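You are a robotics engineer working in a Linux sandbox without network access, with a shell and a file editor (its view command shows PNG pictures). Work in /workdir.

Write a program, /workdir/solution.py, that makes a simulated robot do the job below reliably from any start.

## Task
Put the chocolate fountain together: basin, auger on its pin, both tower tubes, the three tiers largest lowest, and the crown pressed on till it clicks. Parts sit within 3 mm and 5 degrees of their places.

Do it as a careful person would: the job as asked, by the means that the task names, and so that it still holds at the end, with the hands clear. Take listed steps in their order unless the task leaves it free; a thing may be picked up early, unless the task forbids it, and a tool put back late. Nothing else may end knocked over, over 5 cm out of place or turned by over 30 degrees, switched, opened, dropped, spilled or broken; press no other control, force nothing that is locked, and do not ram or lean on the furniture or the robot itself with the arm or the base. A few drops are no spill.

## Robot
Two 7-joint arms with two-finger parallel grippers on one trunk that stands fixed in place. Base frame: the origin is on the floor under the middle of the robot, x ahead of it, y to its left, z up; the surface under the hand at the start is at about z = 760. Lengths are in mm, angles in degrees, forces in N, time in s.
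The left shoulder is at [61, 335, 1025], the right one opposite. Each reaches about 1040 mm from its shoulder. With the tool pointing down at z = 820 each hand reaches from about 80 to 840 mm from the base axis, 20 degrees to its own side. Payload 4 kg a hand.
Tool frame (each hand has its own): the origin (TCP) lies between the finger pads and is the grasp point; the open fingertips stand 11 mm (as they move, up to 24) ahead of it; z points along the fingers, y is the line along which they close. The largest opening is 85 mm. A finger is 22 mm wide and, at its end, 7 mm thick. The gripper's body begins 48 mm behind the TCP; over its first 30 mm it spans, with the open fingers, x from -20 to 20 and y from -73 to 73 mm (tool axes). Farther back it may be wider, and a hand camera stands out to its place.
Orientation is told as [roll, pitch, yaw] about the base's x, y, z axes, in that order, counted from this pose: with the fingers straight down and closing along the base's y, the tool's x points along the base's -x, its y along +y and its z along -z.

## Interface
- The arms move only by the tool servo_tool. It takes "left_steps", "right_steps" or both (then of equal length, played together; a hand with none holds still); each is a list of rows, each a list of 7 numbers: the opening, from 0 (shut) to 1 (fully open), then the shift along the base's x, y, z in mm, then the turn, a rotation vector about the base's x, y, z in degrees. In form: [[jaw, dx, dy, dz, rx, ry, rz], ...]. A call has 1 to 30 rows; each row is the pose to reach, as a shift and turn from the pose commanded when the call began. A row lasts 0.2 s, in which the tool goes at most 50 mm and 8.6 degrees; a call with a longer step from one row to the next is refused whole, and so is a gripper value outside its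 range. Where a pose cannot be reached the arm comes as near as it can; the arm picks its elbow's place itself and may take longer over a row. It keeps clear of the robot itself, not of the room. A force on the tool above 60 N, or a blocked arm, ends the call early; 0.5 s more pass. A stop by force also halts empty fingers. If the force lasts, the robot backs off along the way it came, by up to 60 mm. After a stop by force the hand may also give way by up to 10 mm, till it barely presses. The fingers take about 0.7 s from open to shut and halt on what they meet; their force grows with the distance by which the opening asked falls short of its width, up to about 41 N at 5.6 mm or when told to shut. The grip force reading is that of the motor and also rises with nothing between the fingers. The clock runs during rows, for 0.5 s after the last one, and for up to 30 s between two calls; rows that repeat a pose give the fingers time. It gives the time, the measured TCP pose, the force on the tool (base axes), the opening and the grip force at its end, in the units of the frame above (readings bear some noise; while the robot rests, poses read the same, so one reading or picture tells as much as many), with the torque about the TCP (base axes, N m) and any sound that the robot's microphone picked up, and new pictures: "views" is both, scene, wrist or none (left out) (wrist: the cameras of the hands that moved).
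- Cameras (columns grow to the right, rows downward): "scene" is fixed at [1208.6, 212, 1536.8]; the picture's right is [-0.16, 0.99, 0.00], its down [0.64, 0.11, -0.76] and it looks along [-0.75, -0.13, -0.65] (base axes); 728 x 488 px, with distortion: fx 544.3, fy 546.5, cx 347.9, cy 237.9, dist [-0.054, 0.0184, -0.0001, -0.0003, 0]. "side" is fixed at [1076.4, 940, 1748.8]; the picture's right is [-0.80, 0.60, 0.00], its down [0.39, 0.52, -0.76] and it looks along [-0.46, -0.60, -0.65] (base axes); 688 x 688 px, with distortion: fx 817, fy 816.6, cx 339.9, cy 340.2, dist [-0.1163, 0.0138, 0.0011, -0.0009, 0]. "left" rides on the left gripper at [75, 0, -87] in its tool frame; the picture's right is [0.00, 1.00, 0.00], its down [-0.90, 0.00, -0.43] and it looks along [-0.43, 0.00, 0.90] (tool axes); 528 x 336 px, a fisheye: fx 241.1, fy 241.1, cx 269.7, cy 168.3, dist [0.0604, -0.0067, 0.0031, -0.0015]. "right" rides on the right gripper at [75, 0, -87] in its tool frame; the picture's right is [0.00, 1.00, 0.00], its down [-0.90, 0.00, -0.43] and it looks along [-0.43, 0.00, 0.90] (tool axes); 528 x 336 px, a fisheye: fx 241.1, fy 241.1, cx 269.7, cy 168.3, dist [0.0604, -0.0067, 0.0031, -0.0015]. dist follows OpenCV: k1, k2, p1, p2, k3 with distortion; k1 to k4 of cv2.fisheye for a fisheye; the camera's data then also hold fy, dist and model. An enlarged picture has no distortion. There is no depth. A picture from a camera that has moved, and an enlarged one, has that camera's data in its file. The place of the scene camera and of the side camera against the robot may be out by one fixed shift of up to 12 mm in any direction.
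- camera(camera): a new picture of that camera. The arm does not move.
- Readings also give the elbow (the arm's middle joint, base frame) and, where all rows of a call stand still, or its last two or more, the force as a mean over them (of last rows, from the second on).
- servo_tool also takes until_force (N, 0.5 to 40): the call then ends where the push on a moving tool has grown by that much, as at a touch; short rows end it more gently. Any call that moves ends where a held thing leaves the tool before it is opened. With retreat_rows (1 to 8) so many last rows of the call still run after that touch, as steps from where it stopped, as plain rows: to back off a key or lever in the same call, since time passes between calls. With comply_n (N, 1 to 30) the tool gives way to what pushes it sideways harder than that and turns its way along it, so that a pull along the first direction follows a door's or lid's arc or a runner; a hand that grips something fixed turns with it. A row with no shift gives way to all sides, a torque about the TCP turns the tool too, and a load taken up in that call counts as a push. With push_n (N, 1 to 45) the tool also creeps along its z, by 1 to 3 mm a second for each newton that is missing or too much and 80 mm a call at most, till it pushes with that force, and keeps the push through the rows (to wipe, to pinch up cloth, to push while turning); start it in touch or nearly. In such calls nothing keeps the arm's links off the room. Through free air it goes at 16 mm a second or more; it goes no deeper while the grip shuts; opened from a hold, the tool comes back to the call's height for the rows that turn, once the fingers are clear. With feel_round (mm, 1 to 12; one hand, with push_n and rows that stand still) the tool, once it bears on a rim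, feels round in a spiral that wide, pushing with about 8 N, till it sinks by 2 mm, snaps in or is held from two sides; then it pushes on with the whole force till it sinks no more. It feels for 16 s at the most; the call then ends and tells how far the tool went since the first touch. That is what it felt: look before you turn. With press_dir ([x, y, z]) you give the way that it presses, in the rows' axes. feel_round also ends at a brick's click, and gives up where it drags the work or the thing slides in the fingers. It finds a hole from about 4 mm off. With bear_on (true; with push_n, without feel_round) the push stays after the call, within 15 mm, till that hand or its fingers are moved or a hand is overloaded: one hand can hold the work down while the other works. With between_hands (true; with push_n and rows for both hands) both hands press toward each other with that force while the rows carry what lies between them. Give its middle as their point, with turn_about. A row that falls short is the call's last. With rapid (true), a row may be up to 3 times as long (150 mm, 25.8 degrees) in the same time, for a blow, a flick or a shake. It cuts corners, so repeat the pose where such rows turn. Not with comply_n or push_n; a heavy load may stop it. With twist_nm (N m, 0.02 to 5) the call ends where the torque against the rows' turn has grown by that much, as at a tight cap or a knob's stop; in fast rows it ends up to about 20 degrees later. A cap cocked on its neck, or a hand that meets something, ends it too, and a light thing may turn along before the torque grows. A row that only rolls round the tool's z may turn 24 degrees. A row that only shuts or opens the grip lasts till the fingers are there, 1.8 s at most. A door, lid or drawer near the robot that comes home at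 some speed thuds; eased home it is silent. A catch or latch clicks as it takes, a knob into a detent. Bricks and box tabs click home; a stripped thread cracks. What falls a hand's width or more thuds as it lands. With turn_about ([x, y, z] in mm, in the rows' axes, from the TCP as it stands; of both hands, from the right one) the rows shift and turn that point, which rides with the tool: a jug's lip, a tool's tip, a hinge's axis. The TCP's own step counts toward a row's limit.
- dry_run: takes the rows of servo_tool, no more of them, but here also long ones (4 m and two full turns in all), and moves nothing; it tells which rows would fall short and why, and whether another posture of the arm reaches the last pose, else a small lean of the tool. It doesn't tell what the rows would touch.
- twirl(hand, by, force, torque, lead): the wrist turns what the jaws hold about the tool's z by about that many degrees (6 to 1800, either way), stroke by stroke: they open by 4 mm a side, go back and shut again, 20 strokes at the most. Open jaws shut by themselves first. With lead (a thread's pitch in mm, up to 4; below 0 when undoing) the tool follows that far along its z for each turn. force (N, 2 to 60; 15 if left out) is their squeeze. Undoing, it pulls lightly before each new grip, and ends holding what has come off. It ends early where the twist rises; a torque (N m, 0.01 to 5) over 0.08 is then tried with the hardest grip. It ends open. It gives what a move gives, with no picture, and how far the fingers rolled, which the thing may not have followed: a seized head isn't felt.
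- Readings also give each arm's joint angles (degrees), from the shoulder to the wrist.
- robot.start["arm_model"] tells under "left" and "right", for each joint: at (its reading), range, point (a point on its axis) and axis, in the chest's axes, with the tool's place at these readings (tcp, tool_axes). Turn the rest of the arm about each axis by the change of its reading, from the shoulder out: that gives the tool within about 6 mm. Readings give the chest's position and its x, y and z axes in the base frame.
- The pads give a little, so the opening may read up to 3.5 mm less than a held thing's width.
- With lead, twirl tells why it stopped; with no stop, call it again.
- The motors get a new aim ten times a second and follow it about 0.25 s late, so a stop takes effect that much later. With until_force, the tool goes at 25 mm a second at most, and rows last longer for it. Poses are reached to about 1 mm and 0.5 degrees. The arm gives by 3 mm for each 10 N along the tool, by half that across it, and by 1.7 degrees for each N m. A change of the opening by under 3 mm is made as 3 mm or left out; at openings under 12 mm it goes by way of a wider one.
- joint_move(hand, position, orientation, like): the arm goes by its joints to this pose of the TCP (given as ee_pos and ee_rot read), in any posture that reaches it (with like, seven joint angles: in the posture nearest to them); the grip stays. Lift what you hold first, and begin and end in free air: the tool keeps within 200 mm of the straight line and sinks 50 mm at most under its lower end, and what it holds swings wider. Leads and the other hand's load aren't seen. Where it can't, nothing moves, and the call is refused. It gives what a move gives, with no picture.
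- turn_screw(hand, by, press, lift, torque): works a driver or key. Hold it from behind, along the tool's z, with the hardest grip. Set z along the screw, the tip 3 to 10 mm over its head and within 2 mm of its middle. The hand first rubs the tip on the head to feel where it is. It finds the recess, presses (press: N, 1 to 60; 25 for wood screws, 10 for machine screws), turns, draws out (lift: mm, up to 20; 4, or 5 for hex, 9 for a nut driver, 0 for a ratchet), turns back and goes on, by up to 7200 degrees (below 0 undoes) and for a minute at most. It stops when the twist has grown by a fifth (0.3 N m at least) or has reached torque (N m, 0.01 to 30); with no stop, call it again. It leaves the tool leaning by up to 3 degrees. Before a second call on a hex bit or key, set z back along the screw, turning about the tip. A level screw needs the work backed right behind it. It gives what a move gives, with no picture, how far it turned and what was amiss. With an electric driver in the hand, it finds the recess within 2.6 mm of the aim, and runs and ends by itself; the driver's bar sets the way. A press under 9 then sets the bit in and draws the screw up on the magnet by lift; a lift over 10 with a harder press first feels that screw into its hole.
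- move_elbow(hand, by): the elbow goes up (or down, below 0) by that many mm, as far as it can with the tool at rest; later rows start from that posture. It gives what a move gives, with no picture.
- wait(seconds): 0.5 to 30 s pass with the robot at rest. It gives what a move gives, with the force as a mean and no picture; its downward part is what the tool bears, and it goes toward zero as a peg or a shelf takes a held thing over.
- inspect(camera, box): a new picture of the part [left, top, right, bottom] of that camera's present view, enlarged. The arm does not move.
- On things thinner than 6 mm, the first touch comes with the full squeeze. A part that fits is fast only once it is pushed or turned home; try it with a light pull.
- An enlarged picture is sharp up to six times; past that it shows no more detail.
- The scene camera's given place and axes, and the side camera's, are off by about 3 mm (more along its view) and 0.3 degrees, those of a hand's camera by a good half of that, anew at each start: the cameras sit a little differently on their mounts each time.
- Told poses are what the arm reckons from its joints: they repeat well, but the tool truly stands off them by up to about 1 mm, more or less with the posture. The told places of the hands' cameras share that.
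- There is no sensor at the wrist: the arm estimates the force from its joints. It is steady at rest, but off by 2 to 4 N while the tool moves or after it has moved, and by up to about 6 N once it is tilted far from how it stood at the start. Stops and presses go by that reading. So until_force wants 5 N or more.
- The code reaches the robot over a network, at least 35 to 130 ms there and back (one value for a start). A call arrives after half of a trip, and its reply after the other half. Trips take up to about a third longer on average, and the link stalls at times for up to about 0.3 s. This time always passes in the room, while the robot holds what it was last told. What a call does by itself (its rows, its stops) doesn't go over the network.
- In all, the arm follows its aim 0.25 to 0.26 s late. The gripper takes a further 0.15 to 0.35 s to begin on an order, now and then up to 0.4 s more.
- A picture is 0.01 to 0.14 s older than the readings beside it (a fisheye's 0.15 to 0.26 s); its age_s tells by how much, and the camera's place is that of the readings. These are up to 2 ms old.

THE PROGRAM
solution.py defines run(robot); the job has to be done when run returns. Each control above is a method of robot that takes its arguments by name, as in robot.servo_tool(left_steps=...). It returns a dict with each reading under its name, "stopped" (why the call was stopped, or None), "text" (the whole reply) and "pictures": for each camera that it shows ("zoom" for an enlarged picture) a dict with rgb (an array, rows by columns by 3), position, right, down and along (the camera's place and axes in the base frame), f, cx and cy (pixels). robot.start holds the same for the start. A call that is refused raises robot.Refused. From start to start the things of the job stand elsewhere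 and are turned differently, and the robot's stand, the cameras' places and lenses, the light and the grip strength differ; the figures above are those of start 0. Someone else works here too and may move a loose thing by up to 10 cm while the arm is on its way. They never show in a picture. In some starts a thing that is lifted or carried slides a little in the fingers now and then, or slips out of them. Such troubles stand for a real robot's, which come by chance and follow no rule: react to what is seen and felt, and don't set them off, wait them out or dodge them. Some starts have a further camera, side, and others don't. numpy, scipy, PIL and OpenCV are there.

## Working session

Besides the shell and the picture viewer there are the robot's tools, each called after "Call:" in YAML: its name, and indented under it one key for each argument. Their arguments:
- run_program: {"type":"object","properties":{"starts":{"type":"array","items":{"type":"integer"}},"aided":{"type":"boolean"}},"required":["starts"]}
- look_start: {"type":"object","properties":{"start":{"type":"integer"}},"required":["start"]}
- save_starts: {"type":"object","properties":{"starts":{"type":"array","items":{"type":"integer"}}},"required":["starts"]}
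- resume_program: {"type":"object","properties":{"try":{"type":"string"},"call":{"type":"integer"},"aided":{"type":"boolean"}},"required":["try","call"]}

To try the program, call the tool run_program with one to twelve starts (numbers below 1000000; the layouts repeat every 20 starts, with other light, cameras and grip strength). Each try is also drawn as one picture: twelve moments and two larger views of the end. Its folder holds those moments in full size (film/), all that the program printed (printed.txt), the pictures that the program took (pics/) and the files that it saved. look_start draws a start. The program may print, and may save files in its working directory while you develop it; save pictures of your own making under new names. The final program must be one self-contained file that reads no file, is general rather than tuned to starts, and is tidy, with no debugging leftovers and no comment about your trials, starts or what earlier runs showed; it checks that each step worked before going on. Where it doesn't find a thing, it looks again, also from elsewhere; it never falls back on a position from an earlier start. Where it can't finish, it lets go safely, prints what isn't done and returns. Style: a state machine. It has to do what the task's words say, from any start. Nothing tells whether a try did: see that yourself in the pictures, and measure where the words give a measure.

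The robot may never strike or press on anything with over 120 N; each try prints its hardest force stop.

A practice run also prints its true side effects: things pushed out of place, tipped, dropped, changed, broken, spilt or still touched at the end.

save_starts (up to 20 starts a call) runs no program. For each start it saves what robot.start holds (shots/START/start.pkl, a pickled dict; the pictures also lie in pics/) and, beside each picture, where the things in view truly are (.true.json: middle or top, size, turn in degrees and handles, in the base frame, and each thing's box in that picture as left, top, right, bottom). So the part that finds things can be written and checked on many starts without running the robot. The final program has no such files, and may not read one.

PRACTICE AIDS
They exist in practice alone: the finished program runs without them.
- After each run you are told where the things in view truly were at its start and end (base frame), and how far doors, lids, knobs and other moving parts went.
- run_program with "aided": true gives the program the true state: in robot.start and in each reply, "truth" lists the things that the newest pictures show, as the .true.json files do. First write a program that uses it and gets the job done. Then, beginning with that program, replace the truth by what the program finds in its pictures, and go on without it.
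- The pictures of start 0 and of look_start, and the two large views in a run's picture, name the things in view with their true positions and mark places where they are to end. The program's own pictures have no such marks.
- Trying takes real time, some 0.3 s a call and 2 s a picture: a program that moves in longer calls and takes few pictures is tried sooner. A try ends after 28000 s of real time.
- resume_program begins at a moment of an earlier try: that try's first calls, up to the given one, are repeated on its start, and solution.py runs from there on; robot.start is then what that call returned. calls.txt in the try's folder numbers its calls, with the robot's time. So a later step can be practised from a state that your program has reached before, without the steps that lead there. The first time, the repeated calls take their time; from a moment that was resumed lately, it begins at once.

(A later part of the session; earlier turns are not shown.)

Call:
run_program:
  starts: [120,129,139,140,141,142,143,144]

```text
start 120: the program ran to its end; ended at 856 s after 473 calls; force stops 0; side effects: none; picture: runs/039_start120/film.png
truly, at the start (base frame, mm): fountain basin middle [534.0, 308.0, 778.0], turned -83.0 degrees; auger middle [568.0, -77.0, 842.0], turned -85.0 degrees; wide tower tube middle [520.0, -178.0, 798.0], turned -122.0 degrees; large fountain tier middle [565.0, 526.0, 779.0], turned -62.0 degrees; narrow tower tube middle [503.0, -376.0, 804.0], turned 84.0 degrees; medium fountain tier middle [463.0, -74.0, 780.0], turned -86.0 degrees; small fountain tier middle [572.0, -293.0, 777.0], turned -89.0 degrees; fountain crown middle [425.0, -242.0, 771.0], turned -155.0 degrees; chocolate fountain base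 middle [505.0, 70.0, 802.0], turned -90.0 degrees; spray bottle trigger middle [728.0, -358.0, 985.0], turned to -0.0 degrees (shut 0.0, open 20.0); spray bottle middle [710.0, -390.0, 895.0], turned -120.0 degrees; drying stand middle [573.0, -136.0, 773.0], turned -85.0 degrees; brown tape roll middle [695.0, -20.0, 772.0], turned 110.0 degrees; turntable plate middle [762.0, 220.0, 871.0], turned to -0.0 degrees (shut 0.0, open 360.0); cake turntable middle [762.0, 220.0, 807.0], turned 90.0 degrees; clear tape roll middle [710.0, -150.0, 772.0], turned 110.0 degrees
truly, at the end (base frame, mm): fountain basin middle [504.0, 70.0, 828.0], turned -128.0 degrees; auger middle [505.0, 70.0, 896.0], turned -91.0 degrees; wide tower tube middle [504.0, 70.0, 851.0], turned -103.0 degrees; large fountain tier middle [504.0, 69.0, 866.0], turned -116.0 degrees; narrow tower tube middle [505.0, 70.0, 919.0], turned -180.0 degrees; medium fountain tier middle [505.0, 69.0, 906.0], turned -86.0 degrees; small fountain tier middle [505.0, 70.0, 933.0], turned -30.0 degrees; fountain crown middle [505.0, 70.0, 963.0], turned 165.0 degrees
truly, parts that move: spray bottle trigger turns from 0 (shut) to 20 (open) degrees: -0 at the start, -0 to -0 on the way, -0 at the end; turntable plate turns from 0 (shut) to 360 (open) degrees: -0 at the start, -0 to -0 on the way, -0 at the end
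The fountain is together.
calls 473 time 856.0 cpu 62 MB 324

start 129: the program ran to its end; ended at 1462 s after 767 calls; force stops 0; side effects: none; picture: runs/039_start129/film.png
truly, at the start (base frame, mm): fountain basin middle [481.0, 186.0, 778.0], turned -157.0 degrees; auger middle [520.0, -180.0, 842.0], turned -90.0 degrees; wide tower tube middle [520.0, -240.0, 810.0], turned -90.0 degrees; large fountain tier middle [434.0, 479.0, 779.0], turned 13.0 degrees; narrow tower tube middle [580.0, -361.0, 804.0], turned -33.0 degrees; medium fountain tier middle [411.0, -183.0, 780.0], turned 86.0 degrees; small fountain tier middle [393.0, -328.0, 777.0], turned -104.0 degrees; fountain crown middle [424.0, -485.0, 771.0], turned 107.0 degrees; spray bottle trigger middle [679.0, -458.0, 985.0], turned to -0.0 degrees (shut 0.0, open 20.0); spray bottle middle [660.0, -490.0, 895.0], turned -120.0 degrees; chocolate fountain base middle [455.0, -30.0, 802.0], turned -90.0 degrees; turntable plate middle [712.0, 120.0, 871.0], turned to -0.0 degrees (shut 0.0, open 360.0); drying stand middle [520.0, -240.0, 773.0], turned -90.0 degrees; cake turntable middle [712.0, 120.0, 807.0], turned 90.0 degrees; clear tape roll middle [660.0, -250.0, 772.0], turned 110.0 degrees; brown tape roll middle [645.0, -120.0, 772.0], turned 110.0 degrees
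truly, at the end (base frame, mm): fountain basin middle [455.0, -30.0, 828.0], turned 173.0 degrees; auger middle [455.0, -30.0, 896.0], turned -90.0 degrees; wide tower tube middle [456.0, -30.0, 851.0], turned -170.0 degrees; large fountain tier middle [456.0, -30.0, 866.0], turned -2.0 degrees; narrow tower tube middle [455.0, -30.0, 919.0], turned 24.0 degrees; medium fountain tier middle [456.0, -30.0, 906.0], turned 82.0 degrees; small fountain tier middle [455.0, -30.0, 933.0], turned -119.0 degrees; fountain crown middle [455.0, -30.0, 963.0], turned 166.0 degrees; bucket lid middle [506.0, 903.0, 1038.0], turned 90.0 degrees; spray bottle trigger middle [679.0, -458.0, 985.0], turned to -0.0 degrees (shut 0.0, open 20.0)
truly, parts that move: spray bottle trigger turns from 0 (shut) to 20 (open) degrees: -0 at the start, -0 to -0 on the way, -0 at the end; turntable plate turns from 0 (shut) to 360 (open) degrees: -0 at the start, -0 to -0 on the way, -0 at the end
wide tube: stopped in row 1 (right hand): the held thing left the tool; the commanded pose is now the measured one
wide tube: stopped in row 7 (right hand): the held thing left the tool; the commanded pose is now the measured one
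The fountain is together.
calls 767 time 1462.1 cpu 316 MB 367

start 139: the program ran to its end; ended at 782 s after 466 calls; force stops 0; side effects: none; picture: runs/039_start139/film.png
truly, at the start (base frame, mm): fountain basin middle [424.0, 152.0, 778.0], turned -86.0 degrees; auger middle [465.0, -175.0, 842.0], turned -93.0 degrees; wide tower tube middle [462.0, -235.0, 810.0], turned -93.0 degrees; large fountain tier middle [420.0, 350.0, 779.0], turned -46.0 degrees; narrow tower tube middle [511.0, -361.0, 804.0], turned -79.0 degrees; medium fountain tier middle [362.0, -196.0, 780.0], turned -87.0 degrees; small fountain tier middle [361.0, -312.0, 777.0], turned -82.0 degrees; fountain crown middle [423.0, -450.0, 771.0], turned -83.0 degrees; spray bottle trigger middle [628.0, -458.0, 985.0], turned to -0.0 degrees (shut 0.0, open 20.0); spray bottle middle [610.0, -490.0, 895.0], turned -120.0 degrees; turntable plate middle [662.0, 120.0, 871.0], turned to -0.0 degrees (shut 0.0, open 360.0); drying stand middle [462.0, -235.0, 773.0], turned -93.0 degrees; clear tape roll middle [610.0, -250.0, 772.0], turned 110.0 degrees; chocolate fountain base middle [405.0, -30.0, 802.0], turned -90.0 degrees; cake turntable middle [662.0, 120.0, 807.0], turned 90.0 degrees; brown tape roll middle [595.0, -120.0, 772.0], turned 110.0 degrees
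truly, at the end (base frame, mm): fountain basin middle [405.0, -30.0, 828.0], turned -132.0 degrees; auger middle [404.0, -30.0, 896.0], turned -90.0 degrees; wide tower tube middle [405.0, -30.0, 851.0], turned -47.0 degrees; large fountain tier middle [405.0, -30.0, 866.0], turned -45.0 degrees; narrow tower tube middle [405.0, -30.0, 919.0], turned -4.0 degrees; medium fountain tier middle [405.0, -30.0, 906.0], turned -87.0 degrees; small fountain tier middle [406.0, -30.0, 933.0], turned -102.0 degrees; fountain crown middle [405.0, -30.0, 963.0], turned -38.0 degrees; spray bottle trigger middle [628.0, -458.0, 985.0], turned to -0.0 degrees (shut 0.0, open 20.0); spray bottle middle [610.0, -490.0, 895.0], turned -120.0 degrees
truly, parts that move: spray bottle trigger turns from 0 (shut) to 20 (open) degrees: -0 at the start, -0 to -0 on the way, -0 at the end; turntable plate turns from 0 (shut) to 360 (open) degrees: -0 at the start, -0 to -0 on the way, -0 at the end
The fountain is together.
calls 466 time 781.5 cpu 62 MB 329

start 140: the program ran to its end; ended at 814 s after 463 calls; force stops 0; side effects: none; picture: runs/039_start140/film.png
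truly, at the start (base frame, mm): fountain basin middle [534.0, 308.0, 778.0], turned -83.0 degrees; auger middle [568.0, -77.0, 842.0], turned -85.0 degrees; wide tower tube middle [520.0, -178.0, 798.0], turned -122.0 degrees; large fountain tier middle [565.0, 526.0, 779.0], turned -62.0 degrees; narrow tower tube middle [503.0, -376.0, 804.0], turned 84.0 degrees; medium fountain tier middle [463.0, -74.0, 780.0], turned -86.0 degrees; small fountain tier middle [572.0, -293.0, 777.0], turned -89.0 degrees; fountain crown middle [425.0, -242.0, 771.0], turned -155.0 degrees; spray bottle trigger middle [728.0, -358.0, 985.0], turned to -0.0 degrees (shut 0.0, open 20.0); chocolate fountain base middle [505.0, 70.0, 802.0], turned -90.0 degrees; spray bottle middle [710.0, -390.0, 895.0], turned -120.0 degrees; drying stand middle [573.0, -136.0, 773.0], turned -85.0 degrees; turntable plate middle [762.0, 220.0, 871.0], turned to -0.0 degrees (shut 0.0, open 360.0); clear tape roll middle [710.0, -150.0, 772.0], turned 110.0 degrees
truly, at the end (base frame, mm): fountain basin middle [504.0, 70.0, 828.0], turned -129.0 degrees; auger middle [505.0, 70.0, 896.0], turned -91.0 degrees; wide tower tube middle [504.0, 70.0, 851.0], turned -77.0 degrees; large fountain tier middle [505.0, 70.0, 866.0], turned -77.0 degrees; narrow tower tube middle [505.0, 69.0, 919.0], turned 173.0 degrees; medium fountain tier middle [505.0, 69.0, 906.0], turned -83.0 degrees; small fountain tier middle [505.0, 70.0, 933.0], turned -90.0 degrees; fountain crown middle [505.0, 69.0, 963.0], turned 160.0 degrees
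truly, parts that move: spray bottle trigger turns from 0 (shut) to 20 (open) degrees: -0 at the start, -0 to -0 on the way, -0 at the end; turntable plate turns from 0 (shut) to 360 (open) degrees: -0 at the start, -0 to -0 on the way, -0 at the end
The fountain is together.
calls 463 time 814.2 cpu 59 MB 320

start 141: the program ran to its end; ended at 2832 s after 986 calls; force stops 0; side effects: none; picture: runs/039_start141/film.png
truly, at the start (base frame, mm): fountain basin middle [505.0, 246.0, 778.0], turned 161.0 degrees; auger middle [558.0, -128.0, 842.0], turned -86.0 degrees; wide tower tube middle [540.0, -230.0, 810.0], turned 61.0 degrees; large fountain tier middle [476.0, 472.0, 779.0], turned -66.0 degrees; narrow tower tube middle [595.0, -323.0, 804.0], turned -159.0 degrees; medium fountain tier middle [454.0, -127.0, 780.0], turned -89.0 degrees; small fountain tier middle [437.0, -251.0, 777.0], turned 144.0 degrees; fountain crown middle [463.0, -429.0, 771.0], turned 31.0 degrees; chocolate fountain base middle [505.0, 20.0, 802.0], turned -90.0 degrees; drying stand middle [562.0, -188.0, 773.0], turned -86.0 degrees; spray bottle trigger middle [728.0, -408.0, 985.0], turned to -0.0 degrees (shut 0.0, open 20.0); turntable plate middle [762.0, 170.0, 871.0], turned to -0.0 degrees (shut 0.0, open 360.0)
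truly, at the end (base frame, mm): fountain basin middle [505.0, 21.0, 828.0], turned 176.0 degrees; auger middle [505.0, 20.0, 896.0], turned -90.0 degrees; wide tower tube middle [620.0, -56.0, 782.0], turned -19.0 degrees; large fountain tier middle [476.0, 472.0, 779.0], turned -66.0 degrees; narrow tower tube middle [595.0, -323.0, 804.0], turned -159.0 degrees; medium fountain tier middle [454.0, -127.0, 780.0], turned -89.0 degrees; small fountain tier middle [437.0, -251.0, 777.0], turned 144.0 degrees; fountain crown middle [463.0, -429.0, 771.0], turned 31.0 degrees
truly, parts that move: spray bottle trigger turns from 0 (shut) to 20 (open) degrees: -0 at the start, -0 to -0 on the way, -0 at the end; turntable plate turns from 0 (shut) to 360 (open) degrees: -0 at the start, -0 to -0 on the way, -0 at the end
basin: it is no longer where it was
wide tube: stopped in row 5 (right hand): the held thing left the tool; the commanded pose is now the measured one
wide tube: it is nowhere to be seen
wide tube: the fingers met something on their way down to it
wide tube: the fingers met something on their way down to it
wide tube: it is nowhere to be seen
wide tube: the fingers met something on their way down to it
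wide tube: the fingers met something on their way down to it
Not done: wide tube, narrow tube, large tier, medium tier, small tier, crown
calls 986 time 2832.2 cpu 1173 MB 458

start 142: the program ran to its end; ended at 966 s after 534 calls; force stops 0; side effects: none; picture: runs/039_start142/film.png
truly, at the start (base frame, mm): fountain basin middle [419.0, 262.0, 778.0], turned 159.0 degrees; auger middle [474.0, -67.0, 842.0], turned -91.0 degrees; wide tower tube middle [500.0, -261.0, 798.0], turned -2.0 degrees; large fountain tier middle [397.0, 539.0, 779.0], turned -17.0 degrees; narrow tower tube middle [338.0, -282.0, 804.0], turned -12.0 degrees; medium fountain tier middle [345.0, -90.0, 780.0], turned -90.0 degrees; small fountain tier middle [342.0, -201.0, 777.0], turned -83.0 degrees; fountain crown middle [440.0, -381.0, 771.0], turned 169.0 degrees; spray bottle trigger middle [628.0, -358.0, 985.0], turned to -0.0 degrees (shut 0.0, open 20.0); spray bottle middle [610.0, -390.0, 895.0], turned -120.0 degrees; drying stand middle [473.0, -127.0, 773.0], turned -91.0 degrees; chocolate fountain base middle [405.0, 70.0, 802.0], turned -90.0 degrees; clear tape roll middle [610.0, -150.0, 772.0], turned 110.0 degrees; turntable plate middle [662.0, 220.0, 871.0], turned to -0.0 degrees (shut 0.0, open 360.0); brown tape roll middle [595.0, -20.0, 772.0], turned 110.0 degrees; sponge middle [750.0, -300.0, 776.0]
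truly, at the end (base frame, mm): fountain basin middle [405.0, 70.0, 828.0], turned 129.0 degrees; auger middle [405.0, 70.0, 896.0], turned -90.0 degrees; wide tower tube middle [405.0, 70.0, 851.0], turned 58.0 degrees; large fountain tier middle [405.0, 71.0, 866.0], turned -31.0 degrees; narrow tower tube middle [405.0, 70.0, 919.0], turned -28.0 degrees; medium fountain tier middle [405.0, 70.0, 906.0], turned -105.0 degrees; small fountain tier middle [405.0, 70.0, 933.0], turned -127.0 degrees; fountain crown middle [405.0, 70.0, 963.0], turned -101.0 degrees; spray bottle trigger middle [628.0, -358.0, 985.0], turned to -0.0 degrees (shut 0.0, open 20.0); spray bottle middle [610.0, -390.0, 895.0], turned -120.0 degrees
truly, parts that move: spray bottle trigger turns from 0 (shut) to 20 (open) degrees: -0 at the start, -0 to -0 on the way, -0 at the end; turntable plate turns from 0 (shut) to 360 (open) degrees: -0 at the start, -0 to -0 on the way, -0 at the end
small tier: it is no longer where it was
The fountain is together.
calls 534 time 966.3 cpu 73 MB 334

start 143: the program ran to its end; ended at 1178 s after 569 calls; force stops 0; side effects: none; picture: runs/039_start143/film.png
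truly, at the start (base frame, mm): fountain basin middle [477.0, 244.0, 778.0], turned -107.0 degrees; auger middle [505.0, -121.0, 842.0], turned -80.0 degrees; wide tower tube middle [516.0, -294.0, 798.0], turned -87.0 degrees; large fountain tier middle [428.0, 538.0, 779.0], turned -147.0 degrees; narrow tower tube middle [457.0, -409.0, 804.0], turned 149.0 degrees; medium fountain tier middle [390.0, -131.0, 780.0], turned 81.0 degrees; small fountain tier middle [411.0, -257.0, 777.0], turned -93.0 degrees; fountain crown middle [374.0, -390.0, 771.0], turned 14.0 degrees; spray bottle trigger middle [678.0, -408.0, 985.0], turned to -0.0 degrees (shut 0.0, open 20.0); spray bottle middle [660.0, -440.0, 895.0], turned -120.0 degrees; chocolate fountain base middle [455.0, 20.0, 802.0], turned -90.0 degrees; drying stand middle [515.0, -180.0, 773.0], turned -80.0 degrees; clear tape roll middle [660.0, -200.0, 772.0], turned 110.0 degrees; brown tape roll middle [645.0, -70.0, 772.0], turned 110.0 degrees; sponge middle [800.0, -350.0, 776.0]; turntable plate middle [712.0, 170.0, 871.0], turned to -0.0 degrees (shut 0.0, open 360.0)
truly, at the end (base frame, mm): fountain basin middle [456.0, 20.0, 828.0], turned -152.0 degrees; auger middle [455.0, 20.0, 896.0], turned -92.0 degrees; wide tower tube middle [455.0, 20.0, 851.0], turned -90.0 degrees; large fountain tier middle [455.0, 19.0, 866.0], turned -163.0 degrees; narrow tower tube middle [455.0, 19.0, 919.0], turned -167.0 degrees; medium fountain tier middle [455.0, 19.0, 906.0], turned 125.0 degrees; small fountain tier middle [455.0, 20.0, 933.0], turned -18.0 degrees; fountain crown middle [455.0, 19.0, 963.0], turned 19.0 degrees; spray bottle trigger middle [678.0, -408.0, 985.0], turned to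 -0.0 degrees (shut 0.0, open 20.0)
truly, parts that move: spray bottle trigger turns from 0 (shut) to 20 (open) degrees: -0 at the start, -0 to -0 on the way, -0 at the end; turntable plate turns from 0 (shut) to 360 (open) degrees: -0 at the start, -0 to -0 on the way, -0 at the end
crown: stopped in row 8 (right hand): the held thing left the tool; the commanded pose is now the measured one
The fountain is together.
calls 569 time 1177.6 cpu 252 MB 392

start 144: the program ran to its end; ended at 1229 s after 655 calls; force stops 0; side effects: none; picture: runs/039_start144/film.png
truly, at the start (base frame, mm): fountain basin middle [463.0, 289.0, 778.0], turned -77.0 degrees; auger middle [514.0, -131.0, 842.0], turned -90.0 degrees; wide tower tube middle [514.0, -191.0, 810.0], turned -90.0 degrees; large fountain tier middle [446.0, 514.0, 779.0], turned 20.0 degrees; narrow tower tube middle [514.0, -353.0, 777.0], turned 178.0 degrees; medium fountain tier middle [406.0, -141.0, 780.0], turned -85.0 degrees; small fountain tier middle [409.0, -261.0, 777.0], turned 25.0 degrees; fountain crown middle [463.0, -376.0, 771.0], turned -67.0 degrees; spray bottle trigger middle [678.0, -408.0, 985.0], turned to -0.0 degrees (shut 0.0, open 20.0); spray bottle middle [660.0, -440.0, 895.0], turned -120.0 degrees; chocolate fountain base middle [455.0, 20.0, 802.0], turned -90.0 degrees; drying stand middle [514.0, -191.0, 773.0], turned -90.0 degrees; turntable plate middle [712.0, 170.0, 871.0], turned to -0.0 degrees (shut 0.0, open 360.0); clear tape roll middle [660.0, -200.0, 772.0], turned 110.0 degrees; sponge middle [800.0, -350.0, 776.0]; brown tape roll middle [645.0, -70.0, 772.0], turned 110.0 degrees
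truly, at the end (base frame, mm): fountain basin middle [455.0, 20.0, 828.0], turned -122.0 degrees; auger middle [455.0, 20.0, 896.0], turned -91.0 degrees; wide tower tube middle [455.0, 20.0, 851.0], turned -75.0 degrees; large fountain tier middle [456.0, 21.0, 866.0], turned 16.0 degrees; narrow tower tube middle [455.0, 20.0, 919.0], turned 77.0 degrees; medium fountain tier middle [455.0, 21.0, 906.0], turned -85.0 degrees; small fountain tier middle [455.0, 20.0, 933.0], turned 11.0 degrees; fountain crown middle [455.0, 20.0, 963.0], turned 10.0 degrees; spray bottle trigger middle [678.0, -408.0, 985.0], turned to -0.0 degrees (shut 0.0, open 20.0)
truly, parts that move: spray bottle trigger turns from 0 (shut) to 20 (open) degrees: -0 at the start, -0 to -0 on the way, -0 at the end; turntable plate turns from 0 (shut) to 360 (open) degrees: -0 at the start, -0 to -0 on the way, -0 at the end
narrow tube: stopped in row 6 (right hand): the held thing left the tool; the commanded pose is now the measured one
large tier: stopped in row 10 (left hand): the held thing left the tool; the commanded pose is now the measured one
The fountain is together.
calls 655 time 1229.2 cpu 155 MB 364
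```

```bash
cd /workdir; grep -v "   measure " runs/039_start141/log.txt | cut -c1-210 | sed -n 18,140p; ls runs/039_start141 runs/039_start141/film
```

```text
   find_spin ? m=0.95 mid=[ 557.46 -127.77  841.79] tilt=0.0 moved=[0. 0. 0.]
approach basin t=314.2 #138
   plan left (31, 4, 0, 0, 0, 0, 0) 53.0  [ -8.  43. -28. 104.  30.  41.  38.] [ 17.  48. -32.  82.  28.  58.  49.] 0 23
   still_there fountain ba m=0.89 mid=[504.47 247.31 777.79] tilt=0.0 moved=[ 0.53 -0.17  0.11]
   still_there fountain ba m=0.02 mid=[498.54 242.18 777.71] tilt=0.0 moved=[-5.93 -5.13 -0.08]
basin: it is no longer where it was
recover basin t=334.2 #146
survey basin t=336.7 #147
   find_base chocolate f m=0.66 mid=[504.68  19.81 801.78] tilt=0.0 moved=[ 0.68 -0.19 -0.22]
   find_spin auger m=0.64 mid=[ 557.32 -127.7   841.8 ] tilt=0.0 moved=[ 0.63  0.01 -0.1 ]
   find_spin ? m=0.96 mid=[ 557.32 -127.7   841.8 ] tilt=0.0 moved=[ 0.  0. -0.]
approach basin t=507.2 #225
   plan left (31, 4, 0, 0, 0, 0, 0) 53.0  [ -2.  42. -29. 106.  31.  40.  45.] [ 18.  47. -30.  82.  26.  58.  21.] 0 22
   still_there fountain ba m=0.90 mid=[479.06 199.58 777.94] tilt=0.0 moved=[ 0.33 -0.55  0.35]
   still_there fountain ba m=0.85 mid=[479.01 200.   778.14] tilt=0.0 moved=[-0.05  0.42  0.19]
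   still_there fountain ba m=0.87 mid=[478.91 199.8  778.34] tilt=0.0 moved=[-0.1 -0.2  0.2]
   sight_tower chocolate f m=0.37 mid=[504.59  20.16 801.89] tilt=0.0 moved=[-0.09  0.35 -0.11]
   check_grip fountain ba m=0.77 mid=[504.5   19.56 886.71] tilt=0.2 moved=[0.18 0.02 0.07]
   check_grip fountain ba m=0.77 mid=[504.5   19.56 886.71] tilt=0.2 moved=[-1.22  5.2   1.3 ]
   #256 servo_tool [504.8, 20.4, 838.3] F [1.7, 1.2, -1.5] w 30.9 ['stopped in row 7 (left hand): touch']
   lowered -0.1 [ 22.6  45.1 -21.7  82.7  18.8  55.5  26.3]
   verify fountain ba m=0.84 mid=[505.43  20.49 827.75] tilt=0.0 moved=[ 0.75  0.68 -0.25]
approach auger t=567.0 #265
   plan right (8, 122, 0, 0, 0, 0, 0) 30.0  [  5.  41. -31.  77.  21.  68.  42.] [ 23.  42. -31.  65.  21.  79.  23.] 0 5
   still_there auger m=0.59 mid=[ 557.32 -128.14  841.77] tilt=0.0 moved=[ 0.   -0.44 -0.03]
   still_there auger m=0.62 mid=[ 557.22 -128.09  841.71] tilt=0.0 moved=[-0.1   0.05 -0.06]
   still_there auger m=0.63 mid=[ 557.08 -127.79  841.77] tilt=0.0 moved=[-0.15  0.3   0.07]
   sight_tower fountain ba m=0.71 mid=[504.46  20.47 826.74] tilt=0.0 moved=[-0.97 -0.01 -1.01]
   check_grip auger m=0.69 mid=[506.22  19.76 941.09] tilt=0.5 moved=[ 0.69 -0.41  0.31]
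   check_grip auger m=0.68 mid=[506.32  20.19 942.06] tilt=0.6 moved=[ 6.6  20.87 -3.  ]
   #295 servo_tool [504.4, 19.1, 973.1] F [0.4, 0.6, 1.2] w 7.5 ['stopped in row 5 (right hand): touch']
   lowered 0.1 [ 24.5  40.8 -27.6  65.1  17.9  77.8  25.2]
   verify auger m=0.69 mid=[504.2   19.21 895.27] tilt=0.3 moved=[-0.48 -0.6  -0.73]
approach wide tube t=625.4 #304
   plan right (38, 52, 45, -11, 0, 0, 0) 60.0  [-45.  52. -46. 107. -21.  31. 106.] [-15.  50. -50. 101. -15.  26.  85.] 1 21
   still_there wide tower  m=0.81 mid=[ 539.7  -229.52  810.71] tilt=0.0 moved=[ 0.1  -0.1   0.45]
   still_there wide tower  m=0.86 mid=[ 539.54 -229.83  810.86] tilt=0.0 moved=[-0.16 -0.31  0.14]
   still_there wide tower  m=0.86 mid=[ 539.37 -229.77  810.68] tilt=0.0 moved=[-0.16  0.06 -0.18]
   #323 servo_tool [537.4, -239.1, 1061.8] F [-0.3, -2.2, 4.1] w 11.2 ['heard: thud', 'stopped in row 5 (right hand): the held thing left the tool']
wide tube: stopped in row 5 (right hand): the held thing left the tool; the commanded pose is now the measured one
recover wide tube t=651.5 #323
survey wide tube t=655.5 #326
   find_base fountain ba m=0.80 mid=[504.73  20.42 827.5 ] tilt=0.0 moved=[ 0.73 -1.58 -0.5 ]
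   measure_fallen wide tower  m=0.34 mid=[ 572.85 -253.92  784.41] tilt=78.6 moved=[  0.62 -12.01  -9.77]
   measure_fallen wide tower  m=0.16 mid=[ 566.28 -247.36  814.49] tilt=78.6 moved=[-6.57  6.56 30.09]
   measure_fallen wide tower  m=0.37 mid=[ 578.41 -240.9   783.36] tilt=84.2 moved=[  6.18   1.01 -10.83]
   measure_fallen wide tower  m=0.18 mid=[ 575.49 -239.74  770.01] tilt=84.3 moved=[ -2.92   1.16 -13.34]
   measure_fallen wide tower  m=0.36 mid=[ 587.25 -248.73  794.36] tilt=112.2 moved=[15.02 -6.82  0.18]
   measure_fallen wide tower  m=0.15 mid=[ 587.01 -248.84  793.88] tilt=112.3 moved=[-0.24 -0.11 -0.48]
   measure_fallen wide tower  m=0.12 mid=[466.48  39.3  837.2 ] tilt=95.7 moved=[14.48 17.3  -9.98]
   measure_fallen wide tower  m=0.10 mid=[467.87  38.66 833.85] tilt=97.1 moved=[ 1.4  -0.64 -3.35]
   measure_fallen wide tower  m=0.23 mid=[465.9   28.4  846.68] tilt=65.1 moved=[13.9  6.4 -0.5]
   measure_fallen wide tower  m=0.13 mid=[466.41  29.46 846.78] tilt=64.9 moved=[0.51 1.05 0.1 ]
   measure_fallen wide tower  m=0.26 mid=[468.45   6.88 846.75] tilt=64.2 moved=[ 16.45 -15.12  -0.43]
   measure_fallen wide tower  m=0.12 mid=[468.35   7.01 846.65] tilt=64.3 moved=[-0.1   0.13 -0.1 ]
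   measure_fallen wide tower  m=0.18 mid=[505.48  64.65 842.4 ] tilt=69.7 moved=[  1.48 -13.35  -4.78]
   measure_fallen wide tower  m=0.11 mid=[507.41  65.73 837.02] tilt=69.8 moved=[ 1.93  1.08 -5.37]
   measure_fallen wide tower  m=0.29 mid=[505.54  60.25 846.77] tilt=114.2 moved=[  1.54 -17.75  -0.41]
   measure_fallen wide tower  m=0.12 mid=[505.41  60.93 845.37] tilt=114.2 moved=[-0.12  0.68 -1.4 ]
   measure_fallen wide tower  m=0.21 mid=[507.57  67.57 835.52] tilt=92.2 moved=[  3.57 -10.43 -11.66]
   measure_fallen wide tower  m=0.12 mid=[507.62  67.42 834.8 ] tilt=92.6 moved=[ 0.05 -0.15 -0.71]
wide tube: it is nowhere to be seen
recover wide tube t=1000.3 #434
survey wide tube t=1000.3 #434
   find_base fountain ba m=0.80 mid=[504.38  20.43 827.75] tilt=0.0 moved=[ 0.38 -1.57 -0.25]
   search_tower wide tower  m=0.12 mid=[506.49  24.07 850.97] tilt=1.7 moved=[ 2.12  3.64 -0.03]
   measure_fallen wide tower  m=0.41 mid=[618.92 -55.61 783.8 ] tilt=85.3 moved=[ -5.08  -1.61 -10.38]
   measure_fallen wide tower  m=0.45 mid=[619.41 -55.8  782.1 ] tilt=85.1 moved=[ 0.49 -0.2  -1.7 ]
   measure_fallen wide tower  m=0.50 mid=[619.4  -56.27 783.42] tilt=85.1 moved=[ -4.6   -2.27 -10.76]
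   measure_fallen wide tower  m=0.45 mid=[619.4  -55.83 782.25] tilt=85.1 moved=[-0.    0.44 -1.17]
approach wide tube t=1247.2 #521
   plan right (38, 67, -60, 0, 10, 0, 0) 60.0  [ -8.  58. -36.  78.   8.  44.  72.] [ 46.  47. -28. 114. 102.  74.  29.] 82 93
   still_there wide tower  m=0.43 mid=[619.79 -56.01 782.38] tilt=85.1 moved=[ 0.39 -0.18  0.16]
   still_there wide tower  m=0.53 mid=[619.68 -55.85 782.58] tilt=85.1 moved=[-0.11  0.16  0.2 ]
   #531 servo_tool [621.5, -92.4, 805.6] F [0.1, -0.2, 4.0] w 59.8 ['stopped in row 5 (right hand): touch']
wide tube: the fingers met something on their way down to it
recover wide tube t=1299.6 #531
survey wide tube t=1302.6 #532
   find_base fountain ba m=0.80 mid=[504.74  20.35 827.65] tilt=0.0 moved=[ 0.74 -1.65 -0.35]
   search_tower wide tower  m=0.10 mid=[502.25  23.67 851.02] tilt=2.2 moved=[-2.49  3.33  0.02]
   measure_fallen wide tower  m=0.13 mid=[464.94  33.97 837.88] tilt=75.3 moved=[12.94 -4.03 -9.3 ]
   measure_fallen wide tower  m=0.11 mid=[465.06  33.64 838.82] tilt=74.4 moved=[ 0.12 -0.33  0.95]
   measure_fallen wide tower  m=0.20 mid=[466.37  37.42 843.27] tilt=74.0 moved=[14.37 -0.58 -3.91]
   measure_fallen wide tower  m=0.11 mid=[466.23  36.01 847.31] tilt=75.0 moved=[-0.14 -1.41  4.04]
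   measure_fallen wide tower  m=0.21 mid=[470.22  22.79 847.22] tilt=64.5 moved=[ 18.22 -15.21   0.04]
   measure_fallen wide tower  m=0.08 mid=[470.74  23.22 848.75] tilt=64.5 moved=[0.51 0.42 1.52]
   measure_fallen wide tower  m=0.19 mid=[496.12  61.3  837.17] tilt=86.6 moved=[ 16.12 -12.7  -10.01]
   measure_fallen wide tower  m=0.14 mid=[500.81  62.19 818.56] tilt=89.4 moved=[  4.69   0.89 -18.6 ]
   measure_fallen wide tower  m=0.25 mid=[495.65  59.05 847.16] tilt=114.5 moved=[ 15.65 -14.95  -0.02]
   measure_fallen wide tower  m=0.13 mid=[494.05  47.22 873.05] tilt=114.7 moved=[ -1.6  -11.83  25.9 ]
   measure_fallen wide tower  m=0.19 mid=[496.36  65.72 836.7 ] tilt=91.3 moved=[ 16.36  -8.28 -10.48]
   measure_fallen wide tower  m=0.15 mid=[495.55  65.09 831.57] tilt=91.8 moved=[-0.82 -0.63 -5.13]
   measure_fallen wide tower  m=0.19 mid=[504.83  63.11 837.29] tilt=83.8 moved=[-11.17 -18.89  -9.89]
   measure_fallen wide tower  m=0.10 mid=[504.7   62.59 838.94] tilt=84.3 moved=[-0.13 -0.52  1.66]
   measure_fallen wide tower  m=0.20 mid=[516.25  65.92 836.35] tilt=89.7 moved=[  0.25 -16.08 -10.83]
   measure_fallen wide tower  m=0.10 mid=[516.49  65.23 837.54] tilt=89.4 moved=[ 0.25 -0.68  1.19]
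   measure_fallen wide tower  m=0.21 mid=[507.48  68.41 835.49] tilt=91.6 moved=[ -8.52 -13.59 -11.69]
   measure_fallen wide tower  m=0.14 mid=[505.18  67.43 828.57] tilt=92.1 moved=[-2.3  -0.98 -6.92]
   measure_fallen wide tower  m=0.44 mid=[618.7  -55.89 783.73] tilt=85.5 moved=[ -5.3   -1.89 -10.45]
   measure_fallen wide tower  m=0.47 mid=[619.12 -55.95 782.83] tilt=85.1 moved=[ 0.42 -0.06 -0.9 ]
   measure_fallen wide tower  m=0.50 mid=[619.31 -56.13 783.53] tilt=85.1 moved=[ -4.69  -2.13 -10.65]
   measure_fallen wide tower  m=0.47 mid=[619.1  -55.97 782.97] tilt=85.1 moved=[-0.21  0.15 -0.57]
approach wide tube t=1724.6 #648
   plan right (38, 64, 90, 0, 14, 0, 0) 60.0 ASIDE [473.23 173.23 782.93] [  18.   58.  -18.   63.   22.   65. -128.] [ 42.  69. -29.  40.  29.  71. -16.] 88 99
   still_there wide tower  m=0.52 mid=[619.09 -55.78 782.5 ] tilt=85.1 moved=[-0.01  0.19  0.27]
   still_there wide tower  m=0.54 mid=[619.8  -55.8  782.65] tilt=85.1 moved=[ 0.71 -0.01  0.15]
   #659 servo_tool [621.0, -80.1, 803.3] F [-0.8, 2.5, 2.6] w 59.8 ['stopped in row 5 (right hand): touch']
wide tube: the fingers met something on their way down to it
recover wide tube t=1773.1 #659
survey wide tube t=1775.3 #660
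   find_base fountain ba m=0.79 mid=[504.22  20.64 827.69] tilt=0.0 moved=[ 0.22 -1.36 -0.31]
   search_tower wide tower  m=0.10 mid=[501.57  23.92 854.04] tilt=2.5 moved=[-2.64  3.28  3.04]
   measure_fallen wide tower  m=0.21 mid=[483.48  59.5  835.98] tilt=95.3 moved=[-16.52 -18.5  -11.2 ]
   measure_fallen wide tower  m=0.18 mid=[483.34  59.52 833.7 ] tilt=96.2 moved=[-0.14  0.02 -2.28]
   measure_fallen wide tower  m=0.25 mid=[509.52  60.07 846.63] tilt=114.2 moved=[  9.52 -17.93  -0.55]
   measure_fallen wide tower  m=0.12 mid=[509.83  61.57 843.35] tilt=113.8 moved=[ 0.31  1.5  -3.27]
   measure_fallen wide tower  m=0.19 mid=[501.36  67.32 835.99] tilt=91.0 moved=[  1.36 -10.68 -11.19]
   measure_fallen wide tower  m=0.10 mid=[499.38  66.21 830.11] tilt=93.1 moved=[-1.98 -1.11 -5.88]
   measure_fallen wide tower  m=0.14 mid=[465.75  18.71 838.  ] tilt=75.6 moved=[13.75  0.71 -9.18]
   measure_fallen wide tower  m=0.11 mid=[468.11  17.71 829.29] tilt=73.7 moved=[ 2.36 -1.   -8.71]
   measure_fallen wide tower  m=0.24 mid=[469.77  34.94 847.31] tilt=64.0 moved=[17.77 16.94  0.13]
   measure_fallen wide tower  m=0.11 mid=[468.89  36.12 844.59] tilt=64.2 moved=[-0.88  1.18 -2.72]
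   measure_fallen wide tower  m=0.25 mid=[468.51   6.3  846.56] tilt=64.5 moved=[ 16.51 -11.7   -0.62]
runs/039_start141:
calls.txt
film
film.png
fits.pkl
log.txt
pics
printed.txt
solution.py
survey138.pkl
survey225.pkl
survey398.pkl
survey512.pkl
survey521.pkl
survey610.pkl
survey648.pkl
survey738.pkl
survey845.pkl
survey854.pkl
survey943.pkl
survey972.pkl

runs/039_start141/film:
00_0s.png
01_78s.png
02_168s.png
03_253s.png
04_423s.png
05_651s.png
06_1031s.png
07_1376s.png
08_1760s.png
09_2069s.png
10_2555s.png
11_2832s.png
```

View /workdir/runs/039_start141/film.png

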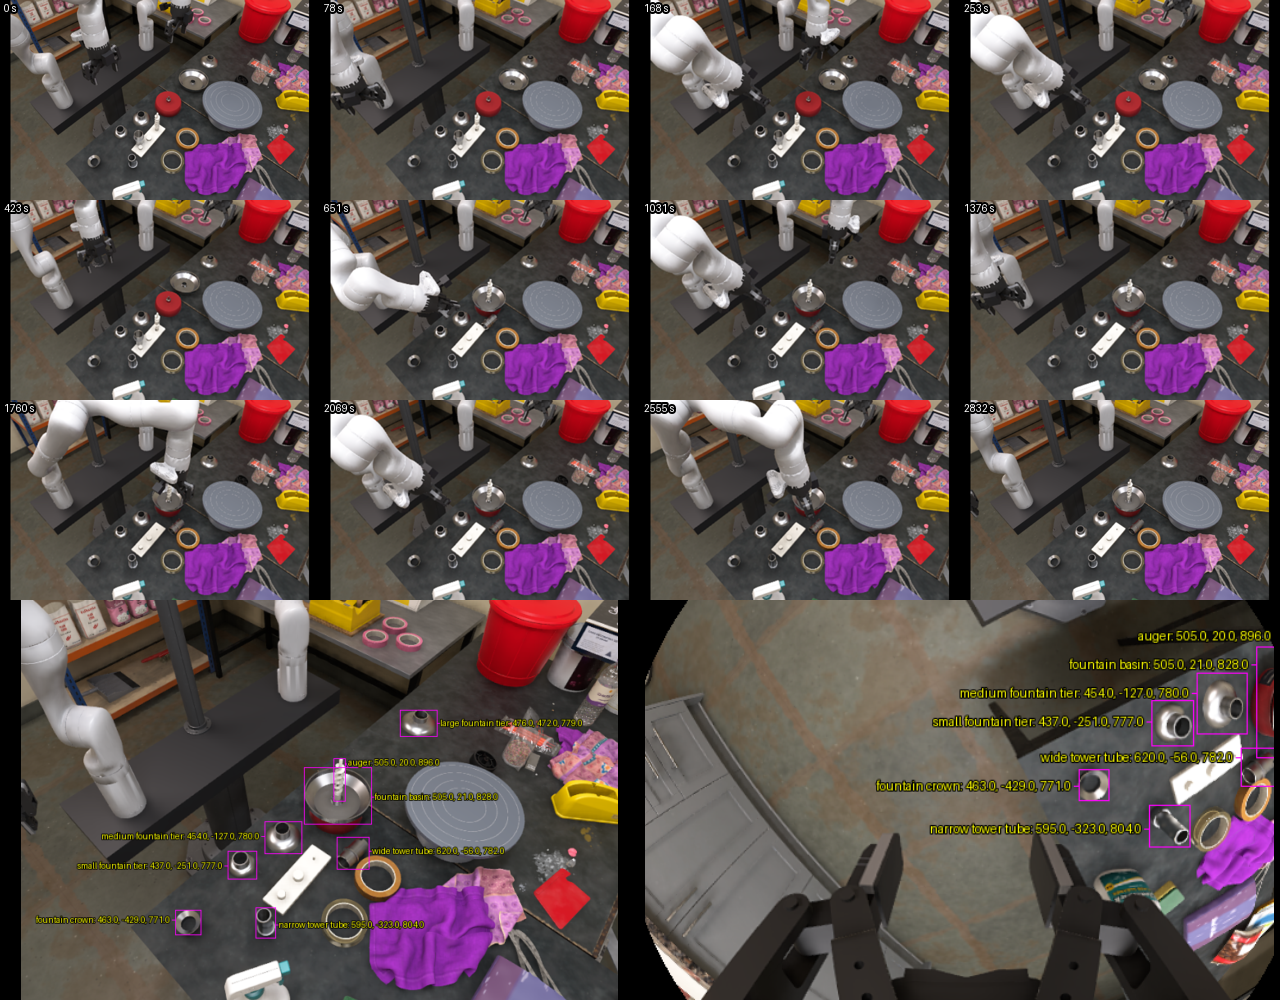

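```bash
cd /workdir; grep -v "   measure" runs/039_start141/log.txt | cut -c1-210 | sed -n '/t=1773/,$p'; ls runs/039_start141/pics | grep -E "^(52[0-9]|53[0-2]|65[0-9]|86[0-9]|98[0-9])" | grep png; sed -n '318,327p;519,533p' runs/039_start141/calls.txt | cut -c1-260
```

```text
recover wide tube t=1773.1 #659
survey wide tube t=1775.3 #660
   find_base fountain ba m=0.79 mid=[504.22  20.64 827.69] tilt=0.0 moved=[ 0.22 -1.36 -0.31]
   search_tower wide tower  m=0.10 mid=[501.57  23.92 854.04] tilt=2.5 moved=[-2.64  3.28  3.04]
wide tube: it is nowhere to be seen
recover wide tube t=2095.8 #767
survey wide tube t=2095.8 #767
   find_base fountain ba m=0.81 mid=[504.4   20.49 828.08] tilt=0.0 moved=[ 0.4  -1.51  0.08]
   search_tower wide tower  m=0.09 mid=[501.15  24.85 883.64] tilt=0.5 moved=[-3.25  4.36 32.64]
approach wide tube t=2347.2 #854
   plan right (38, 67, -60, 0, 10, 0, 0) 60.0  [ -8.  58. -36.  78.   8.  44.  72.] [ 45.  46. -28. 118. 107.  72.  28.] 226 238
   still_there wide tower  m=0.50 mid=[619.79 -55.63 782.42] tilt=85.1 moved=[0.49 0.46 0.18]
   still_there wide tower  m=0.51 mid=[619.51 -56.09 782.73] tilt=85.1 moved=[-0.28 -0.45  0.31]
   #864 servo_tool [620.7, -93.8, 805.6] F [-2.3, -1.2, 5.7] w 59.8 ['stopped in row 5 (right hand): touch']
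wide tube: the fingers met something on their way down to it
recover wide tube t=2399.9 #864
survey wide tube t=2402.3 #865
   find_base fountain ba m=0.79 mid=[504.37  20.49 827.8 ] tilt=0.0 moved=[ 0.37 -1.51 -0.2 ]
   search_tower wide tower  m=0.10 mid=[506.29  24.18 853.89] tilt=1.0 moved=[1.92 3.69 2.89]
approach wide tube t=2759.6 #972
   plan right (38, 67, -60, 0, 10, 0, 0) 60.0  [ -8.  58. -36.  78.   8.  44.  73.] [ 47.  48. -28. 111.  98.  76.  30.] 227 238
   still_there wide tower  m=0.44 mid=[618.33 -56.14 782.37] tilt=85.2 moved=[-1.08 -0.14  0.14]
   still_there wide tower  m=0.49 mid=[619.51 -56.21 782.57] tilt=85.2 moved=[ 1.18 -0.06  0.2 ]
   #982 servo_tool [619.8, -93.9, 804.7] F [0.4, -0.2, 2.1] w 59.8 ['stopped in row 5 (right hand): touch']
wide tube: the fingers met something on their way down to it
recover wide tube t=2811.7 #982
finish wide tube t=2814.7 #983
Not done: wide tube, narrow tube, large tier, medium tier, small tier, crown
calls 986 time 2832.2 cpu 1173 MB 458
521_right.png
524_right.png
527_right.png
530_zoom.png
650_zoom.png
653_zoom.png
656_zoom.png
659_zoom.png
860_right.png
863_right.png
866_right.png
869_right.png
982_zoom.png
986_zoom.png
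989_zoom.png
318 646.5 s servo_tool
319 647.7 s servo_tool
320 648.1 s dry_run
321 649.0 s servo_tool
322 649.8 s servo_tool
323 651.5 s servo_tool
324 652.6 s wait
325 654.2 s servo_tool
326 655.5 s servo_tool
327 665.4 s joint_move
519 1246.1 s joint_move
520 1247.2 s wait
521 1247.4 s inspect
522 1287.7 s joint_move
523 1288.7 s servo_tool
524 1289.9 s wait
525 1290.0 s inspect
526 1292.9 s servo_tool
527 1294.0 s wait
528 1294.2 s inspect
529 1296.1 s servo_tool
530 1296.9 s servo_tool
531 1299.6 s servo_tool
532 1302.6 s servo_tool
533 1312.0 s joint_move
```

```bash
cd /workdir; cat src/4_survey.py; cat src/2b_hand.py
```

```text
# ---------------------------------------------------------------------------- finding things

def grounded(solid):
    """The solid cells (z, x, y) without specks and without what floats."""
    labels, _ = ndimage.label(solid)
    return solid & (np.bincount(labels[:4].ravel(), minlength=labels.max() + 1) > 30)[labels]


class Survey:
    """Several views from above, laid over each other in level planes across the table."""

    CORNER, SIZE, CELL, BORDER = np.array([120.0, -762.0]), (390, 762), 2.0, 60
    FINE_CELL, REACH = 1.5, 1.2
    ONE = 127                   # the maps are kept as bytes, with this many steps from 0 to 1

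    def __init__(self, views):
        self.views = views
        self.flats = [self.flatten(view) for view in views]
        self.layers = {}

    def flatten(self, view):
        """The view as a camera that looks straight down would have it.

        Its channels: weight, not bare table, the edge field (two), perhaps not bare table, and the colour (three).
        """
        height = view.camera.p[2] - TABLE
        count = int(self.REACH * height / (2 * self.FINE_CELL))
        steps = (np.arange(count) - (count - 1) / 2) * 4 * self.FINE_CELL
        dx, dy = np.meshgrid(steps, steps, indexing='ij')
        points = view.camera.p + np.dstack([dx, dy, 0 * dx - height])

        def enlarge(coarse):
            return cv2.resize(np.float32(coarse), (4 * count, 4 * count))

        image = np.float32(sample(view.picture['rgb'], enlarge(view.project(points))))
        shown = enlarge(cv2.erode(np.uint8(view.shows(points)), np.ones((3, 3)))) > 0.5
        weight = shown * enlarge((1 + (dx ** 2 + dy ** 2) / height ** 2) ** -3)
        pixels = image[shown][::7]
        brightness = pixels.mean(1)
        darker = (brightness > np.percentile(brightness, 15)) & (brightness <= np.percentile(brightness, 50))
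        relative = cv2.GaussianBlur(image, (0, 0), 0.8) / np.median(pixels[darker], axis=0)
        covered = (relative.max(2) > 1.55) | (np.ptp(relative, axis=2) > 0.35)
        suspect = cv2.dilate(np.uint8(covered | (np.ptp(relative, axis=2) > 0.25)), np.ones((3, 3)))
        colour = np.log(relative + 0.1)
        colour -= colour.mean(2, keepdims=True)
        channels = weight, covered, levelled(edge_field(image, 0.8), 5.0), suspect, colour
        return np.dstack([np.uint8(np.round(self.ONE * (np.clip(channel, -1, 1) + 1.0))) for channel in channels])

    def lay(self, z, cell):
        """The channels of each view in turn, as they fall on the plane at that height."""
        size = tuple(int(n * self.CELL / cell) for n in self.SIZE[::-1])
        for view, flat in zip(self.views, self.flats):
            eye = view.camera.p
            gain = (eye[2] - TABLE) / max(eye[2] - z, 1) / self.FINE_CELL
            x, y = (self.CORNER - eye[:2]) * gain + (len(flat) - 1) / 2
            warp = np.array([[gain * cell, 0, y], [0, gain * cell, x]])
            laid = cv2.warpAffine(flat, warp, size, flags=cv2.INTER_LINEAR | cv2.WARP_INVERSE_MAP,
                                  borderValue=[self.ONE] * 4)
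            yield np.moveaxis(laid, 2, 0).astype(np.float32, order='C') / self.ONE - 1

    def layer(self, point, stride):
        """The views' mean cover and edge field at the point, for each shift of it to a cell."""
        z = 4 * round(point[2] / 4)
        if z not in self.layers:
            count, cover, weights, edges = 0, 0, 0.2, 0
            for laid in self.lay(z, self.CELL):
                seen = laid[0] > 0.03
                count, cover = count + seen, cover + seen * laid[1]
                weights, edges = weights + laid[0], edges + laid[0] * laid[2:4]
            planes = [(cover / np.maximum(count, 3)) ** 4, *(edges / weights)]
            planes = [cv2.GaussianBlur(np.float32(plane), (0, 0), 0.7) for plane in planes]
            self.layers[z] = [np.pad(np.int8(np.round(self.ONE * plane)), self.BORDER) for plane in planes]
        i, j = np.int32(np.round(point[:2] / self.CELL)) + self.BORDER
        window = np.s_[i:i + self.SIZE[0]:stride, j:j + self.SIZE[1]:stride]
        return [np.float32(plane[window]) / self.ONE for plane in self.layers[z]]

    def score(self, shape, pose, stride):
        """How much the views look like the shape, for each shift of the pose to a cell."""
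        eye = pose.to_local(UP * (TABLE + 400))
        points, directions = shape.outline(eye, fine=False)
        keep = ~shape.hides(points, eye) & (abs(directions @ pose.axes[2]) < 0.5)
        normals = np.float32(doubled(unit((directions[keep] @ pose.axes.T)[:, :2]) * [1, -1]))
        total = 0
        for point, normal in zip(pose.to_world(points[keep]), normals):
            _, even, odd = self.layer(point, stride)
            total = total + even * normal[0] + odd * normal[1]
        total /= len(normals)
        if shape.slender and (shape is AUGER or abs(pose.z[2]) < 0.5):
            spine = pose.to_world(np.outer(np.linspace(0.15, 0.9, 7) * shape.height, UP))
            across = unit(np.cross(pose.z, UP))[None] if abs(pose.z[2]) < 0.5 else np.eye(3)[:2]
            flanks = (spine[:, None] + np.vstack([across, -across]) * (shape.radius + 7)).reshape(-1, 3)
            total += 0.7 * (np.mean([self.layer(p, stride)[0] for p in spine], 0)
                            - np.mean([self.layer(p, stride)[0] for p in flanks], 0))
        return total

    def candidates(self, shape, rests, count, before=None):
        """The most likely poses of the shape with their scores, given the ways in which it may rest.

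        What an earlier survey already showed counts for little.
        """
        stride = 1 if len(rests) < 5 else 2
        scores = np.array([self.score(shape, rest, stride) for rest in rests])
        for score, rest in zip(scores, rests if before else []):
            score -= 0.7 * ndimage.maximum_filter(before.score(shape, rest, stride), 3)
        best = scores.max(0)
        peaks = np.argwhere(best == ndimage.maximum_filter(best, 24 // stride + 1))
        peaks = peaks[np.argsort(-best[tuple(peaks.T)])[:count]]
        return [(best[i, j], rests[scores[:, i, j].argmax()].shifted([x, y, 0]))
                for (i, j), (x, y) in zip(peaks, self.CORNER + self.CELL * stride * peaks)]

    def hull(self, cell):
        """Cells (z from the table up, x, y) through which hardly any view sees the bare table."""
        solid, doubtful = [], []
        for z in np.arange(TABLE + cell, TABLE + 290, cell):
            laid = np.array(list(self.lay(z, cell)))
            seen = laid[:, 0] > 0.03
            count = seen.sum(0)
            bare = (seen & (laid[:, 4] < 0.5)).sum(0)
            colour = laid[:, 5:] * seen[:, None]
            variance = ((colour ** 2).sum(0) - colour.sum(0) ** 2 / np.maximum(count, 1)).sum(0)
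            solid.append((bare <= count // 6) & (count >= 2 + (z > TABLE + 50)) & (variance < 0.09 * count))
            doubtful.append(bare == 0)
        solid = ndimage.binary_opening(solid, np.ones((1, 2, 2)))
        solid = grounded(solid)
        for k in range(1, len(solid)):
            solid[k] |= solid[k - 1] & doubtful[k]
        return solid


def standing(level=TABLE):
    return Pose(UP * level)


def resting(shape, tilt, yaw, spin=0.0):
    """On the table and tilted toward the yaw, with the middle over the origin."""
    axes = Rotation.from_euler('ZYZ', [yaw, tilt, spin], degrees=True).as_matrix()
    return Pose(UP * (TABLE + shape.middle_height(tilt)) - axes[:, 2] * shape.height / 2, axes)


def lying(shape, yaw):
    return resting(shape, min(np.arange(82, 98, 0.25), key=shape.middle_height), yaw)


def any_way(shape, step, spins=(0,)):
    """The poses in which a part may lie after a fall, about that many degrees apart."""
    round_count = (540 if shape.slender else 360) / step
    return [resting(shape, tilt, yaw, spin)
            for tilt in range(0, 181, step) if abs(tilt - 90) <= 30 or not shape.slender
            for yaw in np.linspace(0, 360, int(1 + round_count * np.sin(np.radians(tilt))), endpoint=False)
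            for spin in spins]
def fingertip(opening):
    """How far the fingertips stand ahead of the TCP."""
    return -32.75 + np.sqrt(57.15 ** 2 - ((opening - 12) / 2) ** 2)


def hand_boxes(opening):
    """The fingers and the palm as boxes in the tool frame: rows of lowest and highest corner."""
    tip, y = fingertip(opening), opening / 2
    finger = np.array([[[-11, y, tip - 38], [11, y + 7.5, tip]],
                       [[-11, y + 6, tip - 46], [11, y + 14, tip - 6]],
                       [[-20, y - 4, tip - 60], [20, y + 31, tip - 38]],
                       [[-20, 0, -98], [20, max(y + 31, 64), tip - 58]]])
    other = np.sort(finger * [1, -1, 1], axis=1)
    return np.vstack([finger, other, [[[-38, -42, -105], [38, 42, -68]], [[-20, -42, -70], [20, 42, -48]]]])


def hand_hides(opening, points, eye):
    """Which of the points the hand hides from the eye (all in the tool frame)."""
    rays = points - eye + 1e-9
    hidden = np.zeros(points.shape[:-1], bool)
    for low, high in hand_boxes(opening):
        a, b = (low - 1 - eye) / rays, (high + 1 - eye) / rays
        enter, leave = np.minimum(a, b).max(-1), np.maximum(a, b).min(-1)
        hidden |= (enter < leave) & (enter < 1) & (leave > 0)
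    return hidden


WRIST_BOXES = np.array([[[-38, -38, -260], [38, 38, -105]], [[-55, -25, -122], [-28, 25, -87]],
                        [[38, -15, -125], [98, 15, -87]], [[30, -46, -167], [76, 46, -143]],
                        [[-55, -60, -365], [55, 60, -260]]])


@cache
def hand_points(opening):
    """Points all over the hand and wrist, in the tool frame."""
    points = []
    for low, high in np.vstack([hand_boxes(opening), WRIST_BOXES]):
        spacing = 7 if high[2] > -30 else 18
        counts = np.int32(np.ceil((high - low) / spacing)) + 1
        cells = np.indices(counts).reshape(3, -1).T
        outside = ((cells == 0) | (cells == counts - 1)).any(1)
        points.append(low + (high - low) * cells[outside] / (counts - 1))
    return np.vstack(points)
```

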